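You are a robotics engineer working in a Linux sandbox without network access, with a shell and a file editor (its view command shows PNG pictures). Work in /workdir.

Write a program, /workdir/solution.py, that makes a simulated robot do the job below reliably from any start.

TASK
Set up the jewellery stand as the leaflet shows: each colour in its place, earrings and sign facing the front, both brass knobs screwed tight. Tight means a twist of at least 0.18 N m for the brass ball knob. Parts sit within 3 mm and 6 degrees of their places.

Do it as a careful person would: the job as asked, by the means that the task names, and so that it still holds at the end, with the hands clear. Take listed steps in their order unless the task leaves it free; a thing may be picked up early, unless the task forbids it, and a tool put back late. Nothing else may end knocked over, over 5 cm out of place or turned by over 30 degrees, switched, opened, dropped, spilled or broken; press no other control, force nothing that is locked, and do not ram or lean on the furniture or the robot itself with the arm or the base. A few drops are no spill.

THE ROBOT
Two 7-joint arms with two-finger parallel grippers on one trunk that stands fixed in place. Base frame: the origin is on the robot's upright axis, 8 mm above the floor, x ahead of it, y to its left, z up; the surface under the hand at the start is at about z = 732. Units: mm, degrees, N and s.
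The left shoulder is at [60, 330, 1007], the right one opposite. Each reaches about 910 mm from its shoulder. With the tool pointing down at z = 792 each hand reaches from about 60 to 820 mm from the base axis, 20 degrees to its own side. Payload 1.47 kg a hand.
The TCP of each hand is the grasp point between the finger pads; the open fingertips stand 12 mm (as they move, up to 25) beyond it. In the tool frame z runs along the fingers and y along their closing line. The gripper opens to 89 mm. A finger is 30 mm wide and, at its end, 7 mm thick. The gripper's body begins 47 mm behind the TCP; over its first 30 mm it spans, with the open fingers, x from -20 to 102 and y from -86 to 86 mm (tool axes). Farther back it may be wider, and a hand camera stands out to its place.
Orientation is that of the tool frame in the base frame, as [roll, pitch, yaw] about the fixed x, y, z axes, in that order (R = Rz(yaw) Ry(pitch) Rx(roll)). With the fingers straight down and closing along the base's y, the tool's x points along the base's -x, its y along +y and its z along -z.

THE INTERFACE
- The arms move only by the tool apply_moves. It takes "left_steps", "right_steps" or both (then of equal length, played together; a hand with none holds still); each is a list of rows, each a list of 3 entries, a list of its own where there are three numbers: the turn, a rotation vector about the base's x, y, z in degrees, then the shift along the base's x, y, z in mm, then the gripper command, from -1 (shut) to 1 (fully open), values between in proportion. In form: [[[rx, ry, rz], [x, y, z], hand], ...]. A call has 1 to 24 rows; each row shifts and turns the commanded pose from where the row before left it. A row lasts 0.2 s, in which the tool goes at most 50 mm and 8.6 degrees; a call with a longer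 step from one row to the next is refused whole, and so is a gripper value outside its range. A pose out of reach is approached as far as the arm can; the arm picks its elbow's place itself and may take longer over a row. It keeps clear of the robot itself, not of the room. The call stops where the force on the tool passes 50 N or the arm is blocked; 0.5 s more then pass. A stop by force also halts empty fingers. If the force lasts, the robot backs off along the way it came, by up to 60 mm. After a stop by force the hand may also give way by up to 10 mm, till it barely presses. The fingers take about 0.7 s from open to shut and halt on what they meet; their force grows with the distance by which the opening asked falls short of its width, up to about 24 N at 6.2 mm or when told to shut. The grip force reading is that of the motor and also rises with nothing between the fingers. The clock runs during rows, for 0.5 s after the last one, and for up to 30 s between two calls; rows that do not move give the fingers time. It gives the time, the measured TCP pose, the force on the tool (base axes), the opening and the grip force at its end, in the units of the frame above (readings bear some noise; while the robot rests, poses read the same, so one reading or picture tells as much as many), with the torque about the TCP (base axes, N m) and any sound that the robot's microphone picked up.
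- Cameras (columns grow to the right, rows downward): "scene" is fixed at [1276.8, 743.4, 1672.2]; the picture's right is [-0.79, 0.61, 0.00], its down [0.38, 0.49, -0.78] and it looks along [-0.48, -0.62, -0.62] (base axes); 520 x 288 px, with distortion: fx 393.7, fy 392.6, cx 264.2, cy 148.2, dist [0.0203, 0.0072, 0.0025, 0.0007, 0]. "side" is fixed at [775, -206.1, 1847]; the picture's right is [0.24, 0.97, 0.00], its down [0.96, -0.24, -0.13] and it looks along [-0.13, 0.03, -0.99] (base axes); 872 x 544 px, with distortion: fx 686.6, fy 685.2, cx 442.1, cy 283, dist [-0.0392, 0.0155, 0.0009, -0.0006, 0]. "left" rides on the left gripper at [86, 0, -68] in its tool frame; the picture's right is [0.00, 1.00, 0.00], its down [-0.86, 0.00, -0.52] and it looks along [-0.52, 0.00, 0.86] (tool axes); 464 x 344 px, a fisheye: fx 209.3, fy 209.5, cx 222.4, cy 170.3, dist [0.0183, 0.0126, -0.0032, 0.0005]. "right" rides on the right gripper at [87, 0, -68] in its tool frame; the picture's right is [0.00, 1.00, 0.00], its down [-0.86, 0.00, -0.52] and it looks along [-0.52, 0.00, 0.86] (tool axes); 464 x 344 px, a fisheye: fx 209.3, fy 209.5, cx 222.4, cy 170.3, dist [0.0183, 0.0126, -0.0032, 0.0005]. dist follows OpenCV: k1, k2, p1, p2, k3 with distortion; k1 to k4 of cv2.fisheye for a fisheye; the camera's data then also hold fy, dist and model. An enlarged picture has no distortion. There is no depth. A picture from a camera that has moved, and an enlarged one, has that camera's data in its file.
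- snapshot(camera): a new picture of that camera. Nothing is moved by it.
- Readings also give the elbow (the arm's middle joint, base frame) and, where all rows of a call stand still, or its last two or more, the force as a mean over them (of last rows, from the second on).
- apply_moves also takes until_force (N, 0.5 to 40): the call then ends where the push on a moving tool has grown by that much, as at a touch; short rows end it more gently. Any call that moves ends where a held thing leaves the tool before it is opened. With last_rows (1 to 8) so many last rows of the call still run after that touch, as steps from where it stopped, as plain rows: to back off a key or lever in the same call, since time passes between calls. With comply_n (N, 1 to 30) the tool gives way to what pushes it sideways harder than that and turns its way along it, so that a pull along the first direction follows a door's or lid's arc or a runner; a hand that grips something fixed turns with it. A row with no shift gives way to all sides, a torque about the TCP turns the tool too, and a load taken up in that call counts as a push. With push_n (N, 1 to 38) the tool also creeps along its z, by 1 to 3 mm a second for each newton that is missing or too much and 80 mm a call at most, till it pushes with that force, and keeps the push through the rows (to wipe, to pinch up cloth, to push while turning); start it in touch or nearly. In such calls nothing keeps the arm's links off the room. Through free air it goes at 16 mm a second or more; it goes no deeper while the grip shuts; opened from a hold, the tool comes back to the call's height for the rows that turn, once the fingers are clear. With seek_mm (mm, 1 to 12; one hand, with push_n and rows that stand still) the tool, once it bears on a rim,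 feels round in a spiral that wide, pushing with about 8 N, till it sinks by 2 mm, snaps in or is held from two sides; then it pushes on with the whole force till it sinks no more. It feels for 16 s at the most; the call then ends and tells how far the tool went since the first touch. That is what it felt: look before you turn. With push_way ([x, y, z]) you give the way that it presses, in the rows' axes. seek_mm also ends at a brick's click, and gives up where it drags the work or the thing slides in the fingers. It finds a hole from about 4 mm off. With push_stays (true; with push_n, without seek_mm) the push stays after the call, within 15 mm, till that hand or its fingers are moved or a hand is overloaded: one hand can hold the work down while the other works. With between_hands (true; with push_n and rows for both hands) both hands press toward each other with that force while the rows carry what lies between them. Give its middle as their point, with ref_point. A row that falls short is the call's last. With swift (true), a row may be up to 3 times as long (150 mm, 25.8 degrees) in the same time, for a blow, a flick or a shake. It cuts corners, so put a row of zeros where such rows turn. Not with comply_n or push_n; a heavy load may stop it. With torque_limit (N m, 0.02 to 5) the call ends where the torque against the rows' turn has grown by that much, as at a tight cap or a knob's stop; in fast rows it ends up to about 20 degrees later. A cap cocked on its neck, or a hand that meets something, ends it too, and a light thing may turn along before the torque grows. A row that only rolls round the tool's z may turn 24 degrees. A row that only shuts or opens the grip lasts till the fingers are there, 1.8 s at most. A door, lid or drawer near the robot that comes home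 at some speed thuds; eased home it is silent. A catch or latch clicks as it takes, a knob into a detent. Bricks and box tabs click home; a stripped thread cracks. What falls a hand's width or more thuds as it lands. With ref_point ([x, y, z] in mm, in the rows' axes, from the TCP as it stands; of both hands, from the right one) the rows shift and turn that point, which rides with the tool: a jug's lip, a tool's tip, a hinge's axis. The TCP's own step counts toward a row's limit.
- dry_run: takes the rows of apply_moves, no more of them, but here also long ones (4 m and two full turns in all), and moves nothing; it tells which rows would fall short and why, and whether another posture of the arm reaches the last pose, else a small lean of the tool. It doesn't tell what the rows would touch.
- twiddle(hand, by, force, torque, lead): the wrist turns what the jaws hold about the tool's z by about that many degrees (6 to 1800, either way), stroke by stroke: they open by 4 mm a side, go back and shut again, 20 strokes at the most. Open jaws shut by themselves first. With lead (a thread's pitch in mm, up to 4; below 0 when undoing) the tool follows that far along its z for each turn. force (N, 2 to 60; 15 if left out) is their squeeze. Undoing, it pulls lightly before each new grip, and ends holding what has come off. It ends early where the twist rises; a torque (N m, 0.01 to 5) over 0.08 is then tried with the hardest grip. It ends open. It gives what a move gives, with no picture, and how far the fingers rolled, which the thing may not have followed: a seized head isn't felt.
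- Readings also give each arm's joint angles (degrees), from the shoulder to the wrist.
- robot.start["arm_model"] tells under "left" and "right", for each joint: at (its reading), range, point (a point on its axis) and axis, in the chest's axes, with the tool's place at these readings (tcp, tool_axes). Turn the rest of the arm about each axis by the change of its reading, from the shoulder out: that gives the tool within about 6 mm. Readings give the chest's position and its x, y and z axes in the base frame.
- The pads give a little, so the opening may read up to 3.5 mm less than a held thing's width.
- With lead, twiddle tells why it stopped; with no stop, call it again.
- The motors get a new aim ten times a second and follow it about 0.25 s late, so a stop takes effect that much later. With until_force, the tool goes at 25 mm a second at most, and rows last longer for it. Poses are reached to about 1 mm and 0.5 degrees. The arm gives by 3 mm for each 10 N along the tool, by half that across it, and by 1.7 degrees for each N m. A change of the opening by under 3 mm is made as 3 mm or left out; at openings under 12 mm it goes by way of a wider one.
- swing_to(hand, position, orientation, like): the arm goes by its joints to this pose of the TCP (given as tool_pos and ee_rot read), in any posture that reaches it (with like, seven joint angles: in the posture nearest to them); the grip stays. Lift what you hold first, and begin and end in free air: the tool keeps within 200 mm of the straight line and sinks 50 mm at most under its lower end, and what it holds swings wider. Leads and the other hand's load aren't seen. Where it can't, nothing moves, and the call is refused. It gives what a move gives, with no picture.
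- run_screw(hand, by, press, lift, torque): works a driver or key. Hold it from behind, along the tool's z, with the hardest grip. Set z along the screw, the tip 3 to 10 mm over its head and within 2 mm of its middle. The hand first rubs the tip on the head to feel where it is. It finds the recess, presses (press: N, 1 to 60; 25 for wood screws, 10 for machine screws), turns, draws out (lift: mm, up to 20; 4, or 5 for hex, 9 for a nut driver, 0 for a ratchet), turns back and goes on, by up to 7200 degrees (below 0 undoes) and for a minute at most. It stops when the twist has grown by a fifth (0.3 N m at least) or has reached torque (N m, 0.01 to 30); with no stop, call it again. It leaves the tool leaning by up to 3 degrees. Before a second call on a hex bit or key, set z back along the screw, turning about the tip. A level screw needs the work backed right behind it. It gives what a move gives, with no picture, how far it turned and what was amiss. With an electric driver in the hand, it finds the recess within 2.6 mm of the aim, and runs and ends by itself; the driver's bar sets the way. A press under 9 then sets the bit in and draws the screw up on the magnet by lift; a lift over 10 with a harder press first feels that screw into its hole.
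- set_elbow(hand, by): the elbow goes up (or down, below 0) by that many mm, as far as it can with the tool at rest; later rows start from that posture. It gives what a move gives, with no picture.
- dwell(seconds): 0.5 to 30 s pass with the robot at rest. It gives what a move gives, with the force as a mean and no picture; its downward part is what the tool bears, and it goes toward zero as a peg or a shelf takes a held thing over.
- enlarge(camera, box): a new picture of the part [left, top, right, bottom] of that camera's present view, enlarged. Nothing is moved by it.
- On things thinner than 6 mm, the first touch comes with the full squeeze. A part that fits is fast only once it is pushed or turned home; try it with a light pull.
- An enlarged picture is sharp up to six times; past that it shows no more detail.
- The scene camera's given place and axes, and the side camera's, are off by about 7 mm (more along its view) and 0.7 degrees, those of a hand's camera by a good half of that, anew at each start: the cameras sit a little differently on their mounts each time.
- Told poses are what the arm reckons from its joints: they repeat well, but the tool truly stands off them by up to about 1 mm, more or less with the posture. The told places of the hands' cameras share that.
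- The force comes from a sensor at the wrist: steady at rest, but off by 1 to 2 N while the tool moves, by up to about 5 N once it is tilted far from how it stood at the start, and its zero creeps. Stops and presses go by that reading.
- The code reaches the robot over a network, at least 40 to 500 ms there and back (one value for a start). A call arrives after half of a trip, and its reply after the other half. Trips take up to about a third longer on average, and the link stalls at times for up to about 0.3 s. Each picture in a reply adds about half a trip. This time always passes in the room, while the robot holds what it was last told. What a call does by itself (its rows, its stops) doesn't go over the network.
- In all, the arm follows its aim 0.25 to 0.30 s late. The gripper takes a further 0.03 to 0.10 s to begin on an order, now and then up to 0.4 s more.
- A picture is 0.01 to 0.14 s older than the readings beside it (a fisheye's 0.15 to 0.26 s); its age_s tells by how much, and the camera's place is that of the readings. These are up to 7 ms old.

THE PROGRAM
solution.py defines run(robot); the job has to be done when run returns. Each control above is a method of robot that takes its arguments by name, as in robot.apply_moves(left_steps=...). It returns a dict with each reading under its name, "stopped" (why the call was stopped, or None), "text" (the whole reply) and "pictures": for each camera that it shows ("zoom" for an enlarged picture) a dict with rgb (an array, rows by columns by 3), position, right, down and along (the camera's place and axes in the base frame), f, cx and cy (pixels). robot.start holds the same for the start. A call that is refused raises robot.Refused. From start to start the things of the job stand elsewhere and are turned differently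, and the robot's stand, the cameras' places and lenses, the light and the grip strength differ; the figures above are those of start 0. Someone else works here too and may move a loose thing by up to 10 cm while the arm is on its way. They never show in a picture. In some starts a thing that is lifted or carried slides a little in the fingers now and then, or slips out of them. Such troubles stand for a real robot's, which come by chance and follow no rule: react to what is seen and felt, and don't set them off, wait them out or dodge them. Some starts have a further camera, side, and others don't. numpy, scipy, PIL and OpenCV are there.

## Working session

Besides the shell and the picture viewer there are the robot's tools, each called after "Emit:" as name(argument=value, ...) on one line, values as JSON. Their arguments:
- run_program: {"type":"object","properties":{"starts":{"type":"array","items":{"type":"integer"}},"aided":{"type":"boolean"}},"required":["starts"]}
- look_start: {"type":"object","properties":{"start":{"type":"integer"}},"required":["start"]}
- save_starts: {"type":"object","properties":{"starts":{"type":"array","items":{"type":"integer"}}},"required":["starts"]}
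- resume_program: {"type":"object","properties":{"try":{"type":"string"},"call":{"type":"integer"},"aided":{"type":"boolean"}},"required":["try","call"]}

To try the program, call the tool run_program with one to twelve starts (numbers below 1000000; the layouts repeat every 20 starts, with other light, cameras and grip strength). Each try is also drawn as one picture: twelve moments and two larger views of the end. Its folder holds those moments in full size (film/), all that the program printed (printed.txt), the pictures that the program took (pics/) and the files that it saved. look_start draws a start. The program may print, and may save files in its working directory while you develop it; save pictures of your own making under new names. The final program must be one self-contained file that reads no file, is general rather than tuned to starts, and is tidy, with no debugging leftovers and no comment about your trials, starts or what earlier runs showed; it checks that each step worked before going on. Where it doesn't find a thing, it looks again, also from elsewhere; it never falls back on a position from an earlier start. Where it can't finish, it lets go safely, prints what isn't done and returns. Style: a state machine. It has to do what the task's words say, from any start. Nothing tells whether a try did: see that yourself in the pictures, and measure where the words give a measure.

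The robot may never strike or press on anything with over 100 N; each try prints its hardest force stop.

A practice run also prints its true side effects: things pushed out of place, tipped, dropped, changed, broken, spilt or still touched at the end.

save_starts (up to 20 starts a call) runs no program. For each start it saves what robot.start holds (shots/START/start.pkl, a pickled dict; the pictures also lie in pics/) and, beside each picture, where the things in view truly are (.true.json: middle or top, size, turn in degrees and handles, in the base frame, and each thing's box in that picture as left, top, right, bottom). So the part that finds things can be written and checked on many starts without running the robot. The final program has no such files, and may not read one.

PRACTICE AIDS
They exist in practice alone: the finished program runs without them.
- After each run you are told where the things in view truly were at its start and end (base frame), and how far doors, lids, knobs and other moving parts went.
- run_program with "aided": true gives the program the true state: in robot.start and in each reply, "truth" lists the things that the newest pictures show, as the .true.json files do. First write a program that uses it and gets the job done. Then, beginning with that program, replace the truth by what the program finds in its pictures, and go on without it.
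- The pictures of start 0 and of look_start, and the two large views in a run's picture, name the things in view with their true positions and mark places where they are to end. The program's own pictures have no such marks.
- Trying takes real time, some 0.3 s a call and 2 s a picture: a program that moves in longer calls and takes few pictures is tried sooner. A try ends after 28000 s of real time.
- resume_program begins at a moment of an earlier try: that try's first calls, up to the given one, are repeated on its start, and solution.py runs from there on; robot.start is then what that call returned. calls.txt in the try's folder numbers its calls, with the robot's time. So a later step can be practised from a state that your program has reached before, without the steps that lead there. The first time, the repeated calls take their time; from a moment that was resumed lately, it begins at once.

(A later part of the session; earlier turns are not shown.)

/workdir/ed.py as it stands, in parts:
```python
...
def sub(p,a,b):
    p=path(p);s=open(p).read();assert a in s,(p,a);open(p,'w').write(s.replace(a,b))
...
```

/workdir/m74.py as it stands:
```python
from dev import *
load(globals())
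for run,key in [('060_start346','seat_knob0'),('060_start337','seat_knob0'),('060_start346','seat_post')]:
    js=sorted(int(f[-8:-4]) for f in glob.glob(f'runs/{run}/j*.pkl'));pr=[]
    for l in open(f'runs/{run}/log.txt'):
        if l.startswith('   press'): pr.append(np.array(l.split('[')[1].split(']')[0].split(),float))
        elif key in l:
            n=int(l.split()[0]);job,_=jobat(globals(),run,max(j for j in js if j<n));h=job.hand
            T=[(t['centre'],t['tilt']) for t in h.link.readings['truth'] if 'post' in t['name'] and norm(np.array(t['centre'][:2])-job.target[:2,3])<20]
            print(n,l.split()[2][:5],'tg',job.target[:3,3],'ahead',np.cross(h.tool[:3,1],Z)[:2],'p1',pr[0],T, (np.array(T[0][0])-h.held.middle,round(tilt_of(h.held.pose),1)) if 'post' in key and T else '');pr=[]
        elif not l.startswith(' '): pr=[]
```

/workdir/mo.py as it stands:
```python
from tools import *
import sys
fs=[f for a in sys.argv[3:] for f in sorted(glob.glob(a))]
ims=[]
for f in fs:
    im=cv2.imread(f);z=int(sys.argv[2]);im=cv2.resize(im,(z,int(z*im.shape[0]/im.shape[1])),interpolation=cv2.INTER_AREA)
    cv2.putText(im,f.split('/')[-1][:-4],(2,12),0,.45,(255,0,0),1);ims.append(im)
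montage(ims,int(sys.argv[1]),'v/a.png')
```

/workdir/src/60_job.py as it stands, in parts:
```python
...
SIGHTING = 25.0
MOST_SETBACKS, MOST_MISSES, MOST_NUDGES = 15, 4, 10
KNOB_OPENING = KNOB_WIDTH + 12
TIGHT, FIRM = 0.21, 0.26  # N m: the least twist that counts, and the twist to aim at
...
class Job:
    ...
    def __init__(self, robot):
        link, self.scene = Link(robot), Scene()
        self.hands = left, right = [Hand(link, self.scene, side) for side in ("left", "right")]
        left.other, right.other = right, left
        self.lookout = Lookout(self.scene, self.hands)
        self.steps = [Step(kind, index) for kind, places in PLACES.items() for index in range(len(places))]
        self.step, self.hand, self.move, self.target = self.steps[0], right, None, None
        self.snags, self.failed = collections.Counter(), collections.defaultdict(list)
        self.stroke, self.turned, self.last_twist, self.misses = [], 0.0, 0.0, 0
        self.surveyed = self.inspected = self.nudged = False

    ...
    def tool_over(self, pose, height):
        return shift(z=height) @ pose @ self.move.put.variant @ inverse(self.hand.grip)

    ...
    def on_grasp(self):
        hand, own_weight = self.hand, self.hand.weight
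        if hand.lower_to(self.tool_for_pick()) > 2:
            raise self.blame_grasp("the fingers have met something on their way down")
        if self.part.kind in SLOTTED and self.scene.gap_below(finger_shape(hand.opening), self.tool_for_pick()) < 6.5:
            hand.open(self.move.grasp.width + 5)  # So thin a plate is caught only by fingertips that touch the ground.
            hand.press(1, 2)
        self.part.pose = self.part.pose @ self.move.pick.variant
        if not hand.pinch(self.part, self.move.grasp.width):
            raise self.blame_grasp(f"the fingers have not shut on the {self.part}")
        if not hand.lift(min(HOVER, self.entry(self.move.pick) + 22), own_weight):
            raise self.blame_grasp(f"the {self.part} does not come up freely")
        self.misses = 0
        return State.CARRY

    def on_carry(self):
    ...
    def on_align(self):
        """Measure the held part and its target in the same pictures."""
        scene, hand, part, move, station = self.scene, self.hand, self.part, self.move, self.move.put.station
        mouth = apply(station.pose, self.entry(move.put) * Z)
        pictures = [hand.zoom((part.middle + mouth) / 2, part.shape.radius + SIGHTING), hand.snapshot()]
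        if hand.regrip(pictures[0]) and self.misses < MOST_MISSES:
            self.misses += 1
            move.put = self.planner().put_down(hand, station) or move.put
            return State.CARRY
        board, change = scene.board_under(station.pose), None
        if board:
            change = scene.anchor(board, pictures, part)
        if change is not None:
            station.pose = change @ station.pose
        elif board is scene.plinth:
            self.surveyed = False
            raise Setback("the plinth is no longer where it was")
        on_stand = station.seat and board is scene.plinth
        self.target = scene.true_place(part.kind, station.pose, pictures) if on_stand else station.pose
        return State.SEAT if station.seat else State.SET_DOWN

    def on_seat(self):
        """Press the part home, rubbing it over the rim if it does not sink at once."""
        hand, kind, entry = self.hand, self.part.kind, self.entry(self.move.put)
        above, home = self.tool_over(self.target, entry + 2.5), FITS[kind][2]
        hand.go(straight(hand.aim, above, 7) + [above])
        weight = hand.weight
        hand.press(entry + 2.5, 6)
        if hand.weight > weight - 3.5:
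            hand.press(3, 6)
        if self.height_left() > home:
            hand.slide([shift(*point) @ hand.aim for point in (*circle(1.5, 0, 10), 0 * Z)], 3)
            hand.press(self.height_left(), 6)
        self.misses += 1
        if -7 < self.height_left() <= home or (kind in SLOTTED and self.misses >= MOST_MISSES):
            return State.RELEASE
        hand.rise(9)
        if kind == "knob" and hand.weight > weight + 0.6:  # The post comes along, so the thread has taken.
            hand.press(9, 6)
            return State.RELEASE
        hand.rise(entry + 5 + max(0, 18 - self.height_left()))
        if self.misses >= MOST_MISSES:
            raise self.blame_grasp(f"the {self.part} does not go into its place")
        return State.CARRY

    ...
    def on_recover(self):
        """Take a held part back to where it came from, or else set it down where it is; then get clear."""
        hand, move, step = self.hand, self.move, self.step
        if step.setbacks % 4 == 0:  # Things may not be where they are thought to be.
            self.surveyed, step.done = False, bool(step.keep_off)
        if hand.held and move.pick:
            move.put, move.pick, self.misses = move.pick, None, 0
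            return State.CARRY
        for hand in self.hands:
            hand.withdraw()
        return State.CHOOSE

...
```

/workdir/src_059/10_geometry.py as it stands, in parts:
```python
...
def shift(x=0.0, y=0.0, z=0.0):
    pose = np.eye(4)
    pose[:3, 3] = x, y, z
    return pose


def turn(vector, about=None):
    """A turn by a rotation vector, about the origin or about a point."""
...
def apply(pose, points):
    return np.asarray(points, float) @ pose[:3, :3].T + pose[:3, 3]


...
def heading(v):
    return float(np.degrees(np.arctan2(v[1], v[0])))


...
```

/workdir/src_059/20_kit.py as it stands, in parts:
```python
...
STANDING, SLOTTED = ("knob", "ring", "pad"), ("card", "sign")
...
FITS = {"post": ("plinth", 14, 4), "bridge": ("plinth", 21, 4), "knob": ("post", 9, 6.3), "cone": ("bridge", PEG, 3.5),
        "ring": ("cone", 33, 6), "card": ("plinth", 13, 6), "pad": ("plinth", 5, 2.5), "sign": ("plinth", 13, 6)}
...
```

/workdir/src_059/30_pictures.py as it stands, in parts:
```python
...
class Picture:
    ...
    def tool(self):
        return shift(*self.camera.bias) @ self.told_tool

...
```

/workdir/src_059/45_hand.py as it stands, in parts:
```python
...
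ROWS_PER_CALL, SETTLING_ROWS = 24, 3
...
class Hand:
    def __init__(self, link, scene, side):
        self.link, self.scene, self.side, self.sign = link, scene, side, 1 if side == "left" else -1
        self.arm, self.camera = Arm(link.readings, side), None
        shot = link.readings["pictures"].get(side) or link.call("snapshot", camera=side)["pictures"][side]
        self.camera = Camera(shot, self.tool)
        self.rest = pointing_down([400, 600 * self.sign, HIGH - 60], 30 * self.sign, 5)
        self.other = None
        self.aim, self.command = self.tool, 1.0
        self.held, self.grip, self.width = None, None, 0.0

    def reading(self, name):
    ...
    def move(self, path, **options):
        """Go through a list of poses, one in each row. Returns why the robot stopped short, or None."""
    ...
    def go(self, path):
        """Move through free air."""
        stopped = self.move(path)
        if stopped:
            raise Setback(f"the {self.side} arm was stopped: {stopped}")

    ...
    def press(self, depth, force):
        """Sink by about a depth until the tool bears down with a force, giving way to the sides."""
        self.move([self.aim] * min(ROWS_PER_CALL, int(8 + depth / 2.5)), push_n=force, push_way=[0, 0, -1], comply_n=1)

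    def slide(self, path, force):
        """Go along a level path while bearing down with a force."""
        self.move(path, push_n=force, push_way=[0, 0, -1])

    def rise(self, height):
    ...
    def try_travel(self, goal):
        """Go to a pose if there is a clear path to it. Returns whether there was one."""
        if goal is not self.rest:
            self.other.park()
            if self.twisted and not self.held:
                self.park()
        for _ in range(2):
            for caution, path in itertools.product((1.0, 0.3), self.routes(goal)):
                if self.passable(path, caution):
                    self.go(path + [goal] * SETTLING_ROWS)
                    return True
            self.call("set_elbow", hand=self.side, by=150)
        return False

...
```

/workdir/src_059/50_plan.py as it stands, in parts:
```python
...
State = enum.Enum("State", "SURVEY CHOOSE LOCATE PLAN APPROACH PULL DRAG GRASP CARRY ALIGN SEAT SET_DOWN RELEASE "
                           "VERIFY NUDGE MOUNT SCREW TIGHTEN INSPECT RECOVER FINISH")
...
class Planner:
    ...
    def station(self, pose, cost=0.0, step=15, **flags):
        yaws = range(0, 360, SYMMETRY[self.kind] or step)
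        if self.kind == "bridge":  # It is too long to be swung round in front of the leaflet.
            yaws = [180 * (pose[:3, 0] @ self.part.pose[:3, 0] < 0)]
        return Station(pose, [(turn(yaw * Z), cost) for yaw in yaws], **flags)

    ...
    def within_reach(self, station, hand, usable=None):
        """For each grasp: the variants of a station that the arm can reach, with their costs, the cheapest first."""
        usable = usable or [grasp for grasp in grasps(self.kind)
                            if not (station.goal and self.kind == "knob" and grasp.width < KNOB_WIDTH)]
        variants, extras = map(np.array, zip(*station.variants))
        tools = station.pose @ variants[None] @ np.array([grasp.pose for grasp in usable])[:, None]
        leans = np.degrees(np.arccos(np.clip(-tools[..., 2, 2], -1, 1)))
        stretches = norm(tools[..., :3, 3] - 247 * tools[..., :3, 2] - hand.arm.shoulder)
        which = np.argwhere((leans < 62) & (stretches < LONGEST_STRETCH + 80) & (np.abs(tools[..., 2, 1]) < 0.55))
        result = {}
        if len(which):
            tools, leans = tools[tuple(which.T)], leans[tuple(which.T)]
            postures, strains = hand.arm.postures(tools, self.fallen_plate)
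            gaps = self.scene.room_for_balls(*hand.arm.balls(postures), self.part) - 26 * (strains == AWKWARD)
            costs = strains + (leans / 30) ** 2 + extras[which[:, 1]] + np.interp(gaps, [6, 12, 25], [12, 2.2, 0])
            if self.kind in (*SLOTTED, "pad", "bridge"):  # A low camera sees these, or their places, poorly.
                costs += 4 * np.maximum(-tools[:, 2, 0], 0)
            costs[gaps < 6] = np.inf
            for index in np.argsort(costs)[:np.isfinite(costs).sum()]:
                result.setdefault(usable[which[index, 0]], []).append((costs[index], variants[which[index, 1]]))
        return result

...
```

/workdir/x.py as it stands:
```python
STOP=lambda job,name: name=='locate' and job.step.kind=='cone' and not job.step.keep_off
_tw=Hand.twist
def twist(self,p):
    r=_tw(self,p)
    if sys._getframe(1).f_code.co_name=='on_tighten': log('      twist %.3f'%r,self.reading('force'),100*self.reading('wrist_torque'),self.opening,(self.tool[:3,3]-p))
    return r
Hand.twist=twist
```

```bash
cd /workdir && ./r.sh m74.py 2>&1 | tail -40; sed -n '/def anchor/,/def settle/p' src/35_scene.py | head -120; sed -n 195,207p src/20_kit.py
```

```text
810 CARRY tg [ 697.76 -102.03  848.21] ahead [-0.82  0.58] p1 [ 0.8 -0.2 -1.8] [([698.0, -100.0, 805.0], 0)] 
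819 CARRY tg [ 699.17 -100.28  848.14] ahead [-0.81  0.58] p1 [ 0.6 -1.6 -1.9] [([698.0, -100.0, 806.0], 1)] 
828 CARRY tg [ 699.46 -100.78  848.02] ahead [-0.81  0.58] p1 [ 0.3 -0.4 -1.9] [([698.0, -100.0, 806.0], 1)] 
837 SETBA tg [698.55 -99.45 848.02] ahead [-0.81  0.58] p1 [ 0.3 -0.7 -1.5] [([698.0, -100.0, 806.0], 1)] 
866 CARRY tg [ 698.11 -100.19  847.99] ahead [-0.81  0.59] p1 [ 0.3 -1.8 -1.6] [([698.0, -99.0, 806.0], 1)] 
875 CARRY tg [ 698.73 -100.44  847.83] ahead [-0.81  0.58] p1 [ 0.6 -1.6 -1. ] [([698.0, -99.0, 806.0], 1)] 
884 CARRY tg [ 698.19 -100.28  848.23] ahead [-0.81  0.59] p1 [ 0.8 -0.7 -2. ] [([698.0, -99.0, 806.0], 1)] 
893 SETBA tg [ 698.08 -100.32  848.02] ahead [-0.82  0.58] p1 [ 0.7 -0.7 -0.9] [([698.0, -99.0, 806.0], 1)] 
920 RELEA tg [699.24 -99.53 848.91] ahead [ 1.  -0.1] p1 [ 0.3 -1.1 -1.8] [([698.0, -99.0, 806.0], 1)] 
312 CARRY tg [ 672.98 -110.87  846.82] ahead [-0.9  -0.43] p1 [ 1.5  0.4 -5.3] [([673.0, -110.0, 804.0], 1)] 
321 CARRY tg [ 671.34 -110.08  846.67] ahead [-0.9  -0.44] p1 [ 0.9  0.5 -4.6] [([673.0, -109.0, 804.0], 0)] 
330 CARRY tg [ 671.14 -109.78  846.75] ahead [-0.9  -0.44] p1 [ 1.1  0.6 -4.7] [([672.0, -109.0, 804.0], 1)] 
339 SETBA tg [ 671.75 -110.47  846.65] ahead [-0.9  -0.44] p1 [ 1.1  0.5 -4.9] [([673.0, -110.0, 804.0], 0)] 
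362 RELEA tg [ 673.02 -111.04  847.23] ahead [ 0.18 -0.98] p1 [ 0.5  0.4 -5. ] [([673.0, -109.0, 804.0], 0)] 
125 CARRY tg [654.51 143.59 747.97] ahead [ 0.16 -0.99] p1 [ 0.1 -0.1  0. ] [([658.0, 140.0, 844.0], 0)] (array([-1.97,  1.35, -1.02]), 0.2)
135 CARRY tg [657.78 145.44 749.86] ahead [ 0.17 -0.99] p1 [ 0.1 -0.1 -3. ] [([655.0, 142.0, 842.0], 0)] (array([-0.45, -0.67,  2.39]), 0.5)
144 CARRY tg [657.42 145.46 749.85] ahead [ 0.18 -0.98] p1 [ 0.1 -0.2 -4.4] [([657.0, 146.0, 845.0], 0)] (array([-0.07, -0.05,  2.97]), 0.3)
154 SETBA tg [657.55 145.4  749.73] ahead [ 0.17 -0.99] p1 [ 0.4  0.  -3.1] [([658.0, 145.0, 844.0], 1)] (array([ 0.46, -0.69,  2.1 ]), 0.3)
190 CARRY tg [658.4  141.11 750.17] ahead [-0.17  0.99] p1 [ 0.5  0.6 -4.2] [([658.0, 144.0, 844.0], 9)] (array([-0.11,  3.31,  1.51]), 0.2)
200 SETBA tg [658.33 141.15 750.18] ahead [-0.17  0.99] p1 [ 0.2 -0.4 -3.8] [([657.0, 144.0, 843.0], 9)] (array([-0.5 ,  3.12,  1.26]), 0.1)
243 CARRY tg [698.31 -99.57 750.61] ahead [-0.16  0.99] p1 [-0.2  0.7 -5.4] [([699.0, -104.0, 844.0], 3)] (array([ 0.79, -4.46,  1.03]), 0.0)
253 CARRY tg [698.53 -99.72 750.54] ahead [-0.16  0.99] p1 [-0.1 -0.1 -4.4] [([699.0, -105.0, 843.0], 3)] (array([-0.04, -4.57,  0.58]), 0.2)
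263 SETBA tg [698.19 -99.61 750.26] ahead [-0.16  0.99] p1 [-0.2  1.  -5. ] [([699.0, -104.0, 844.0], 4)] (array([ 0.41, -4.  ,  0.85]), 0.4)
346 RELEA tg [658.68 140.38 750.69] ahead [-0.99 -0.16] p1 [  0.3   0.3 -15. ] [([658.0, 140.0, 843.0], 0)] (array([-0.55,  0.14,  0.59]), 0.3)
447 CARRY tg [698.44 -99.57 750.81] ahead [-0.16  0.99] p1 [ 0.2  0.  -3.6] [([698.0, -99.0, 844.0], 6)] (array([-0.12,  1.18,  1.17]), 0.4)
457 CARRY tg [698.59 -99.76 750.86] ahead [-0.16  0.99] p1 [ 0.3  0.  -4.9] [([698.0, -98.0, 844.0], 6)] (array([-0.88,  1.4 ,  1.18]), 0.4)
467 SETBA tg [698.51 -99.91 751.39] ahead [-0.16  0.99] p1 [ 0.3 -0.1 -4.6] [([698.0, -98.0, 844.0], 6)] (array([-0.54,  1.65,  0.31]), 0.1)
510 CARRY tg [698.55 -99.8  750.92] ahead [-0.16  0.99] p1 [-0.3  0.5 -4.7] [([698.0, -104.0, 842.0], 2)] (array([ 0.02, -4.31,  0.37]), 0.4)
520 CARRY tg [698.49 -99.6  751.14] ahead [-0.16  0.99] p1 [-0.2  0.4 -4.7] [([699.0, -104.0, 843.0], 2)] (array([ 0.23, -3.98, -0.12]), 0.2)
530 SETBA tg [698.53 -99.85 751.34] ahead [-0.16  0.99] p1 [-0.1  0.6 -3.4] [([699.0, -104.0, 844.0], 2)] (array([ 0.45, -3.93,  0.41]), 0.2)
562 CARRY tg [ 698.56 -100.13  750.98] ahead [ 0.16 -0.99] p1 [-0.2 -0.9 -6. ] [([699.0, -101.0, 843.0], 0)] (array([ 0.16, -0.34,  0.55]), 0.2)
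570 RELEA tg [698.86 -99.89 751.06] ahead [ 0.18 -0.98] p1 [-0.1 -0.3 -6.8] [([698.0, -101.0, 843.0], 1)] (array([-0.05, -0.51,  0.15]), 0.5)
    def anchor(self, board, pictures, *but):
        """Measure a board afresh and shift what lies on it along. Returns that shift, or None if the board is gone."""
        solids, rise = self.solids(board), 1 if board is self.plinth else 0.01
        guess = shift(z=self.table - board.pose[2, 3]) @ board.pose
        if sum(len(picture.outline(board.shape, guess, solids)[0]) for picture in pictures) < 100:
            return np.eye(4)

        def supports(pose):
            return [edge_support(picture, board.shape, pose, solids)[0] for picture in pictures]

        pose = max((fit(pictures, board.shape, guess, solids, reach, rise, spin=2) for reach in (1.6, 6)),
                   key=lambda pose: sum(supports(pose)))
        if max(supports(pose)) < LIKELY:
            return None
        return self.shift_board(board, pose @ inverse(board.pose), *but)

    def shift_board(self, board, change, *but):
        load = [part for part in self.known(*self.fixed.values(), *but) if self.board_under(part.pose) is board]
        for thing in (board, *load):
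            thing.pose = change @ thing.pose
        return change

    def settle(self):
PLACES = {
    "post": [(POST_X, y, POST_FLOOR) for y in POST_YS],
    "bridge": [(POST_X, 0, POST_FLOOR + POST_SHOULDER)],
    "knob": [(POST_X, y, BRIDGE_TOP) for y in POST_YS],
    "cone": [(POST_X, y, BRIDGE_TOP - PEG) for y in CONE_YS],
    "ring": [(POST_X, y, BRIDGE_TOP - PEG + COLLAR_TOP) for y in CONE_YS],
    "card": [(SLOT_X, y, SLOT_FLOOR) for y in SLOT_YS],
    "pad": [(FRONT_X, y, POCKET_FLOOR) for y in POCKET_YS],
    "sign": [(FRONT_X, SIGN_Y, SLOT_FLOOR)],
}
# What each part is set on or into, how far above its place it begins to engage, and from where on it counts as home.
FITS = {"post": ("plinth", 14, 4), "bridge": ("plinth", 21, 4), "knob": ("post", 9, 6.3), "cone": ("bridge", PEG, 3.5),
        "ring": ("cone", 33, 6), "card": ("plinth", 13, 6), "pad": ("plinth", 5, 2.5), "sign": ("plinth", 13, 6)}
```

```bash
cd /workdir && cat > /tmp/e.py <<'EOF'
from ed import *
sub(45,'''        self.aim, self.command = self.tool, 1.0
''','''        self.aim, self.command = self.tool, 1.0
        self.tare = 0.0  # The push that the wrist reads in free air, as it does when the hand leans far.
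''')
sub(45,'''        self.move([self.aim] * min(ROWS_PER_CALL, int(8 + depth / 2.5)), push_n=force, push_way=[0, 0, -1], comply_n=1)

    def slide(self, path, force):
        """Go along a level path while bearing down with a force."""
        self.move(path, push_n=force, push_way=[0, 0, -1])
''','''        self.slide([self.aim] * min(ROWS_PER_CALL, int(8 + depth / 2.5)), force, comply_n=1)

    def slide(self, path, force, **options):
        """Go along a level path while bearing down with a force."""
        self.move(path, push_n=force + self.tare, push_way=[0, 0, -1], **options)
''')
sub(45,'''                    self.go(path + [goal] * SETTLING_ROWS)
''','''                    self.go(path + [goal] * SETTLING_ROWS)
                    self.tare = float(np.clip(-self.weight, 0, 5))
''')
sub(20,'"knob": ("post", 9, 6.3)','"knob": ("post", 9, 7.2)')
sub(50,'''            if self.kind in (*SLOTTED, "pad", "bridge"):  # A low camera sees these, or their places, poorly.
                costs += 4 * np.maximum(-tools[:, 2, 0], 0)
''','''            if self.kind in (*SLOTTED, "pad", "bridge") or (self.kind == "post" and station.seat):
                costs += 4 * np.maximum(-tools[:, 2, 0], 0)  # A low camera sees these, or their places, poorly.
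''')
sub(60,'''MOST_SETBACKS, MOST_MISSES, MOST_NUDGES = 15, 4, 10
''','''TRIES = [(0, 0), (0, 0), (3, 0), (-3, 0), (0, 2.5), (0, -2.5)]  # Where a part is set down, try by try, from its target.
MOST_SETBACKS, MOST_SLIDES, MOST_NUDGES = 15, 4, 10
''')
sub(60,'''        self.stroke, self.turned, self.last_twist, self.misses = [], 0.0, 0.0, 0
''','''        self.stroke, self.turned, self.last_twist, self.misses, self.slides = [], 0.0, 0.0, 0, 0
''')
sub(60,'''        self.misses = 0
        return State.CARRY
''','''        self.misses = self.slides = 0
        return State.CARRY
''')
sub(60,'''self.misses < MOST_MISSES:
            self.misses += 1
''','''self.slides < MOST_SLIDES:
            self.slides += 1
''')
sub(60,'''        above, home = self.tool_over(self.target, entry + 2.5), FITS[kind][2]
''','''        aside = apply(turn((heading(hand.tool[:3, 1]) + 90) * Z), [*TRIES[self.misses * (kind not in SLOTTED)], 0])
        above, home = shift(*aside) @ self.tool_over(self.target, entry + 2.5), FITS[kind][2]
''')
sub(60,'(kind in SLOTTED and self.misses >= MOST_MISSES)','(kind in SLOTTED and self.misses == len(TRIES))')
sub(60,'''        if self.misses >= MOST_MISSES:''','''        if self.misses == len(TRIES):''')
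sub(60,'move.put, move.pick, self.misses = move.pick, None, 0','move.put, move.pick, self.misses, self.slides = move.pick, None, 0, 0')
EOF
PYTHONPATH=. python3 /tmp/e.py; grep -n "MOST_MISSES\|misses" src/*.py; grep -n "seat_knob0" -B12 runs/060_start346/log.txt | sed -n 1,70p; sed -n '/def true_place/,/^    def /p' src/35_scene.py
```

```text
src/60_job.py:61:        self.stroke, self.turned, self.last_twist, self.misses, self.slides = [], 0.0, 0.0, 0, 0
src/60_job.py:234:        self.misses = self.slides = 0
src/60_job.py:270:        aside = apply(turn((heading(hand.tool[:3, 1]) + 90) * Z), [*TRIES[self.misses * (kind not in SLOTTED)], 0])
src/60_job.py:280:        self.misses += 1
src/60_job.py:281:        if -7 < self.height_left() <= home or (kind in SLOTTED and self.misses == len(TRIES)):
src/60_job.py:288:        if self.misses == len(TRIES):
src/60_job.py:406:            move.put, move.pick, self.misses, self.slides = move.pick, None, 0, 0
218-      twist 0.250 [ 0.  -0.6  2.4] [ 5.  3. 25.] 24.8 [-0.  -0.2 29. ]
219-      twist 0.300 [ 0.1 -0.5  2.5] [ 5.  4. 30.] 25.2 [-0.  -0.2 28.9]
220-786 tighten_knob1 VERIFY 2340.0000000000027 0s
221-   fit find_in gold knob 0.79 [ 0.1  0.  -0.4  0.2 -0.1  0. ]
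222-787 verify_knob1 True [ 0.3 -0.2 -0.4] [ 0.2 -0.1  0. ] lean 0.5 [('pink', 1), ('blue', 1), ('yell', 1)] 0s
223-792 locate_knob0 gold knob [493.7 313.9 755.3] tilt 0 [ 0.2 -0.2  0. ] 4s
224-792 plan_knob0 left cost 3.0 GRASP goal lean 17/17 tilt 0 41 41 1s
225-800 grasp_knob0 24.8 22.5 [ 0.1 -0.6 -0.6] 0s
226-   regrip False [ 0.3 -0.   0.4 -0.1  0.  -0. ] sup 0.79
227-   fit true_place post [-0.3 -1.6  0.   0.  -0.  -0. ] sup [43. 28.] free [ 0.6  0.2  1.2  0.6 -0.3  0. ]
228-   press [ 0.8 -0.2 -1.8] [-0.1 -0.1  4.7]
229-   press [ 0.4 -0.7 -0.2] [ 0.  -0.2  5.5]
230:810 seat_knob0 CARRY [-0.2  0.2 32.  -0.1 -0.2 -0.1] [ 0.3 -0.3 -0.7] 0s
231-   regrip False [-0.3 -0.1 -0.1  0.1  0.1  0. ] sup 0.80
232-   fit true_place post [ 1.2  0.1 -0.   0.   0.   0. ] sup [45. 20.] free [-0.6 -0.  -1.8 -0.4  0.1 -0. ]
233-   press [ 0.6 -1.6 -1.9] [-0.1 -0.1  5.3]
234-   press [0.6 0.1 0. ] [ 0.1 -0.5  5.6]
235:819 seat_knob0 CARRY [ 0.4 -0.1 32.8  0.1 -0.1 -0. ] [ 0.5 -0.3 -0.9] 0s
236-   regrip False [ 0.2  0.   0.1 -0.1 -0.  -0. ] sup 0.79
237-   fit true_place post [ 1.4 -0.5  0.  -0.   0.   0. ] sup [38. 14.] free [-1.  -0.9 -1.6 -1.2  1.1 -0. ]
238-   press [ 0.3 -0.4 -1.9] [-0.2 -0.5  5.7]
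239-   press [ 0.4  0.  -0.1] [ 0.  -0.5  4.9]
240:828 seat_knob0 CARRY [ 0.3  0.2 32.6 -0.   0.  -0. ] [ 0.2 -0.2 -0.7] 0s
241-   regrip False [-0.2  0.1  0.2  0.  -0.1  0.1] sup 0.81
242-   fit true_place post [ 0.5  0.8 -0.   0.  -0.  -0. ] sup [46. 10.] free [ 0.2  0.1  0.3  0.2 -0.2  0. ]
243-   press [ 0.3 -0.7 -1.5] [ 0.1 -0.6  5.5]
244-   press [0.1 0.  0. ] [ 0.1 -0.5  5.5]
245:837 seat_knob0 SETBACK the gold knob does not go into its place
246-837 recover_knob0 0s
247-   regrip False [-0.  -0.  -0.1  0.  -0.1  0. ] sup 0.84
248-842 set_down_knob0 0s
249-849 locate_knob0 gold knob [494.  314.2 755.3] tilt 0 [ 0.3  0.4 -0. ] 4s
250-849 plan_knob0 left cost 5.8 GRASP goal lean 27/27 tilt 0 41 41 1s
251-856 grasp_knob0 26.0 23.1 [ 0.3 -0.3 -0.5] 0s
252-   regrip False [ 0.1 -0.3  0.1  0.  -0.   0.3] sup 0.73
253-   fit true_place post [0. 0. 0. 0. 0. 0.] sup [0. 0.] free [0. 0. 0. 0. 0. 0.]
254-   press [ 0.3 -1.8 -1.6] [ 0.1 -0.1  5.9]
255-   press [ 0.1 -0.3  0. ] [ 0.3 -0.6  5.4]
256:866 seat_knob0 CARRY [-0.1 -0.5 32.2 -0.1  0.   0.3] [ 0.3 -0.3 -0.4] 0s
257-   regrip False [0.2 0.4 0.3 0.2 0.2 0. ] sup 0.78
258-   fit true_place post [0. 0. 0. 0. 0. 0.] sup [0. 0.] free [0. 0. 0. 0. 0. 0.]
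259-   press [ 0.6 -1.6 -1. ] [ 0.  -0.5  5.3]
260-   press [ 0.6 -0.9  0.2] [ 0.1 -0.3  4.8]
261:875 seat_knob0 CARRY [ 0.2  0.3 32.8 -0.  -0.1  0.2] [ 0.1 -0.3 -0.5] 0s
262-   regrip False [-0.1 -0.3 -0.1 -0.1 -0.   0.3] sup 0.77
263-   fit true_place post [0. 0. 0. 0. 0. 0.] sup [0. 0.] free [0. 0. 0. 0. 0. 0.]
264-   press [ 0.8 -0.7 -2. ] [ 0.3 -0.4  5.4]
265-   press [ 0.5  0.4 -0.1] [ 0.4 -0.4  5.7]
266:884 seat_knob0 CARRY [ 0.1 -0.2 32.8  0.2  0.  -0. ] [ 0.1  0.  -0.6] 0s
267-   regrip False [-0.3 -0.1  0.  -0.2 -0.1 -0. ] sup 0.77
268-   fit true_place post [0. 0. 0. 0. 0. 0.] sup [0. 0.] free [0. 0. 0. 0. 0. 0.]
269-   press [ 0.7 -0.7 -0.9] [ 0.1 -0.4  5. ]
270-   press [ 0.6 -1.  -0.1] [ 0.2 -0.5  5.4]
271:893 seat_knob0 SETBACK the gold knob does not go into its place
272-893 recover_knob0 0s
273-   regrip False [-0.3  0.2 -0.3  0.1 -0.1 -0.2] sup 0.83
274-898 set_down_knob0 0s
275-905 locate_knob0 gold knob [494.3 313.5 755.3] tilt 0 [ 0.3 -0.7  0. ] 4s
276-905 plan_knob0 left cost 7.8 GRASP goal lean 27/27 tilt 0 41 41 1s
277-912 grasp_knob0 24.8 22.5 [ 0.4 -0.3 -0.1] 0s
278-   regrip False [-0.8 -0.2 -0.2 -0.2  0.1 -0.1] sup 0.83
279-   fit true_place post [ 1.6  0.6 -0.  -0.  -0.  -0. ] sup [23. 49.] free [ 0.6  0.2  0.  -1.4 -1.7 -0.7]
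280-   press [ 0.3 -1.1 -1.8] [ 0.2 -0.5  5.5]
281-   press [-0.5  0.1  0. ] [0.  0.8 5.7]
282:920 seat_knob0 RELEASE [ 0.1 -1.1  5.6 -0.1 -0.2 -0.3] [0.  0.8 5.7] 0s
    def true_place(self, kind, place, pictures):
        """A place on the stand, corrected for the play of the part that bears it; a ring's own play offsets some."""
        bearer = FITS[kind][0]
        if bearer == "plinth":
            return place
        drawn = min(self.places(bearer), key=lambda pose: norm((pose - place)[:3, 3]))
        solids = self.solids(*(part for part in self.parts if part.kind == bearer))
        found = fit(pictures, SHAPES[bearer], drawn, solids, 1.6, 0.01, spin=0.5) @ inverse(drawn) @ place
        return blend(found, place, 0.4) if kind == "ring" else found

    def calibrate(self, cameras, views, finger_views):
```

```bash
cd /workdir && ls runs/060_start346/o08[0-2]* runs/060_start346/o091* && python3 mo.py 3 520 $(ls runs/060_start346/o080[2-4]*align* runs/060_start346/o081[2-3]*align* runs/060_start346/o091[3-6]*align*)
```

```text
runs/060_start346/o0803_align_knob0.png
runs/060_start346/o0804_align_knob0.png
runs/060_start346/o0812_align_knob0.png
runs/060_start346/o0813_align_knob0.png
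runs/060_start346/o0821_align_knob0.png
runs/060_start346/o0822_align_knob0.png
runs/060_start346/o0915_align_knob0.png
runs/060_start346/o0916_align_knob0.png
```

View /workdir/v/a.png

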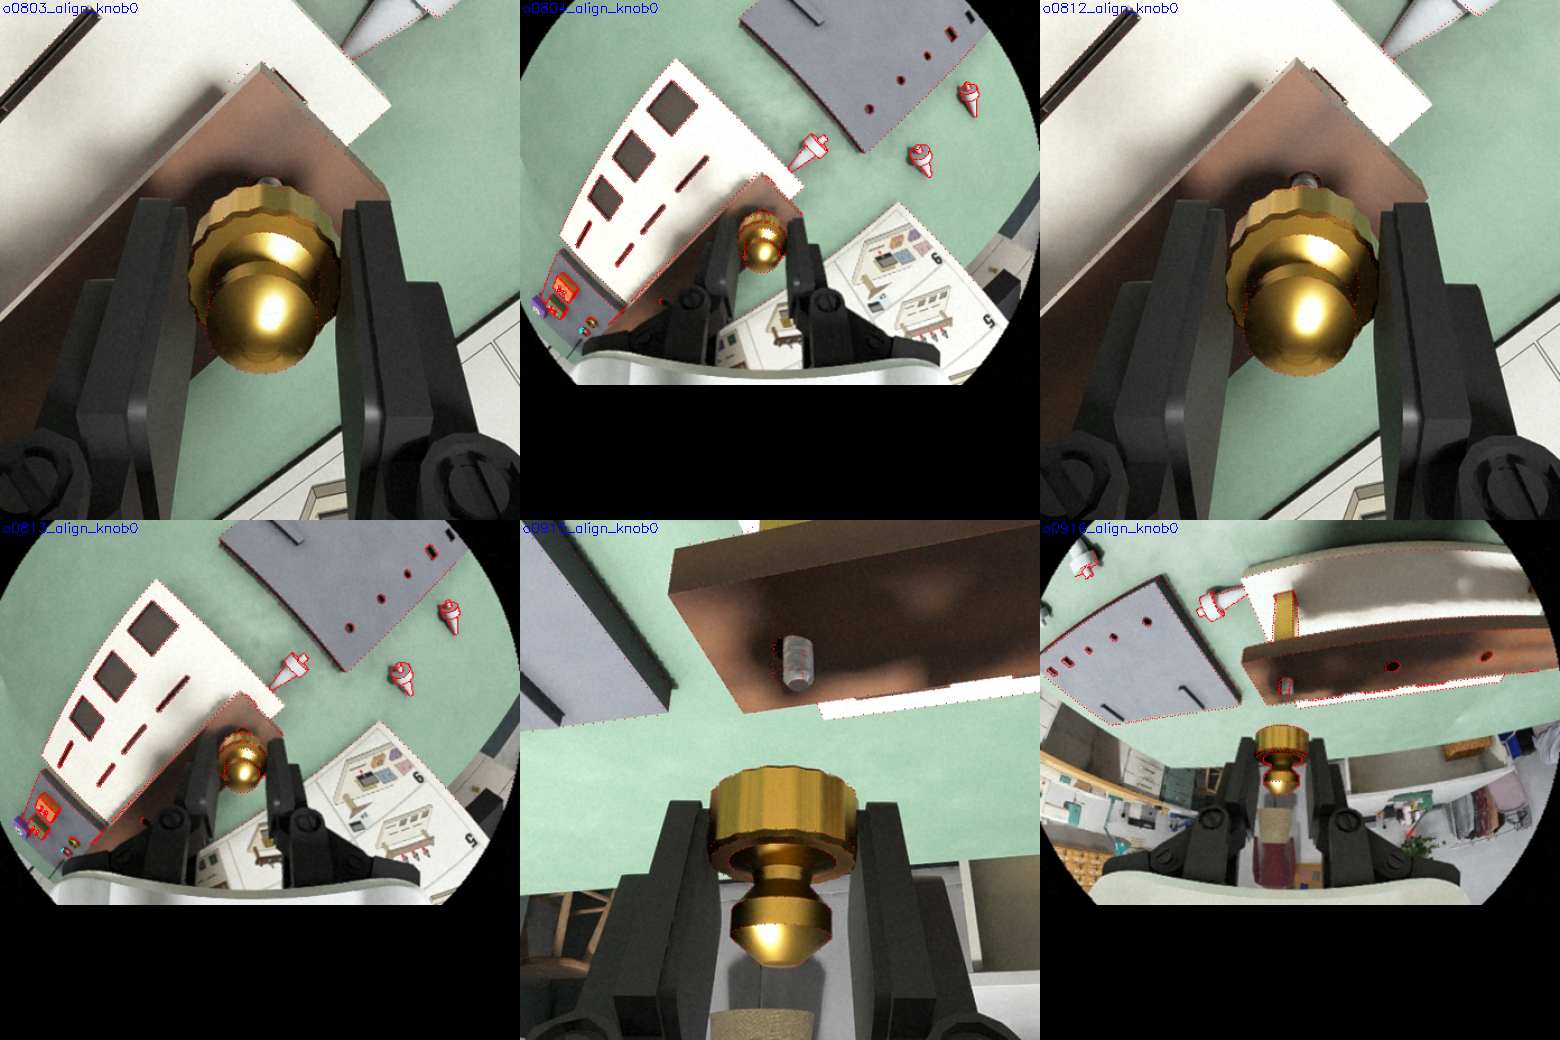

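```bash
cd /workdir && python3 build.py dbg.py x.py && cat dev.py && sed -n '/^def fit/,/^def /p' src/30_pictures.py && grep -n "STUD\|def bridge\|def post" -A1 src/20_kit.py | head -40; grep -c "seat_knob" runs/05[0278]*/log.txt runs/060*/log.txt
```

```text
from tools import *
import time,sys,os
np.set_printoptions(precision=2,suppress=True,linewidth=170)
def load(g,upto=99):
    for f in sorted(glob.glob('/workdir/src/*.py')):
        if int(os.path.basename(f)[:2])<=upto: exec(compile(open(f).read(),f,'exec'),g)
def draw(pic,items,z=1,col=(0,0,255)):
    im=cv2.resize(np.ascontiguousarray(pic.shot['rgb'][:,:,::-1]),None,fx=z,fy=z,interpolation=cv2.INTER_CUBIC)
    for it in items:
        _,px,_=pic.outline(it[0],it[1],it[2] if len(it)>2 else [])
        for u,v in np.round((px+.5)*z-.5).astype(int): im[v:v+1+(z>1.5),u:u+1+(z>1.5)]=col
    return im
def toolpose(r,h):
    T=np.eye(4);T[:3,:3]=Rot.from_euler('xyz',r[h+'_ee_rot'],degrees=True).as_matrix();T[:3,3]=r[h+'_tool_pos'];return T
def offline(g,run,name='s.pkl'):
    s=int(run.split('start')[1].split('/')[0]);S=pickle.load(open(f'{run}/{name}','rb'));sc=g['Scene']();sc.table=S['table']
    for k,t in sc.fixed.items(): t.pose=S['fixed'][k]
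    for t,p in zip(sc.parts,S['parts']): t.pose=p
    st=S.get('start') or pickle.load(open(f'shots/{s}/start.pkl','rb'))
    cams={h:g['Camera'](st['pictures'][h],toolpose(st,h)) for h in('left','right')}
    for c,m in zip(cams.values(),S['cams']): c.mount,c.gains=m
    return sc,cams,lambda n,h,w=88.9:g['Picture'](loadpic(glob.glob(f'{run}/pics/{n:03d}*.png')[0]),cams[h],w)
def jobat(g,run,n):
    class Un(pickle.Unpickler):
        def persistent_load(self,k): return g[k]
    f=[f for f in sorted(glob.glob(f'/workdir/runs/{run}/j*.pkl')) if int(f[-8:-4])>=n][0]
    job,state,pics=Un(open(f,'rb')).load();cam={h.side:h.camera for h in job.hands}
    return job,{k:g['Picture'](shot,cam[side],w) for k,side,w,shot in pics}
def d(a,b): return np.r_[(b-a)[:3,3],Rot.from_matrix(b[:3,:3]@a[:3,:3].T).as_rotvec(degrees=True)]
def fit(pictures, shape, pose, blockers, reach=4.0, rise=3.0, tilt=0.01, spin=10.0):
    """Refine a pose. Rise, tilt and spin tell how far its height and its angles may be off."""
    middle = apply(pose, shape.middle)

    def pose_of(values):
        return shift(*values[:3]) @ turn(values[3:], middle) @ pose

    sights = [(picture, shape, pose_of, blockers) for picture in pictures]
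    return pose_of(adjust(sights, [2 * reach, 2 * reach, rise, tilt, tilt, spin], reach))


def likeness(picture, shape, colour, pose, blockers):
90:def bridge_shape():
91-    shape = Shape(1.2).box((-21, 21), (-140, 140), (0, BRIDGE_THICKNESS), spacing=3.0)
runs/050_start92/log.txt:5
runs/050_start93/log.txt:2
runs/050_start95/log.txt:3
runs/050_start97/log.txt:2
runs/050_start98/log.txt:2
runs/050_start99/log.txt:4
runs/052_start303/log.txt:0
runs/057_start306/log.txt:2
runs/057_start308/log.txt:2
runs/057_start311/log.txt:3
runs/057_start312/log.txt:2
runs/057_start313/log.txt:2
runs/057_start314/log.txt:2
runs/058_start326/log.txt:3
runs/058_start327/log.txt:2
runs/058_start329/log.txt:2
runs/058_start330/log.txt:2
runs/058_start331/log.txt:5
runs/058_start332/log.txt:3
runs/060_start337/log.txt:6
runs/060_start346/log.txt:11
```

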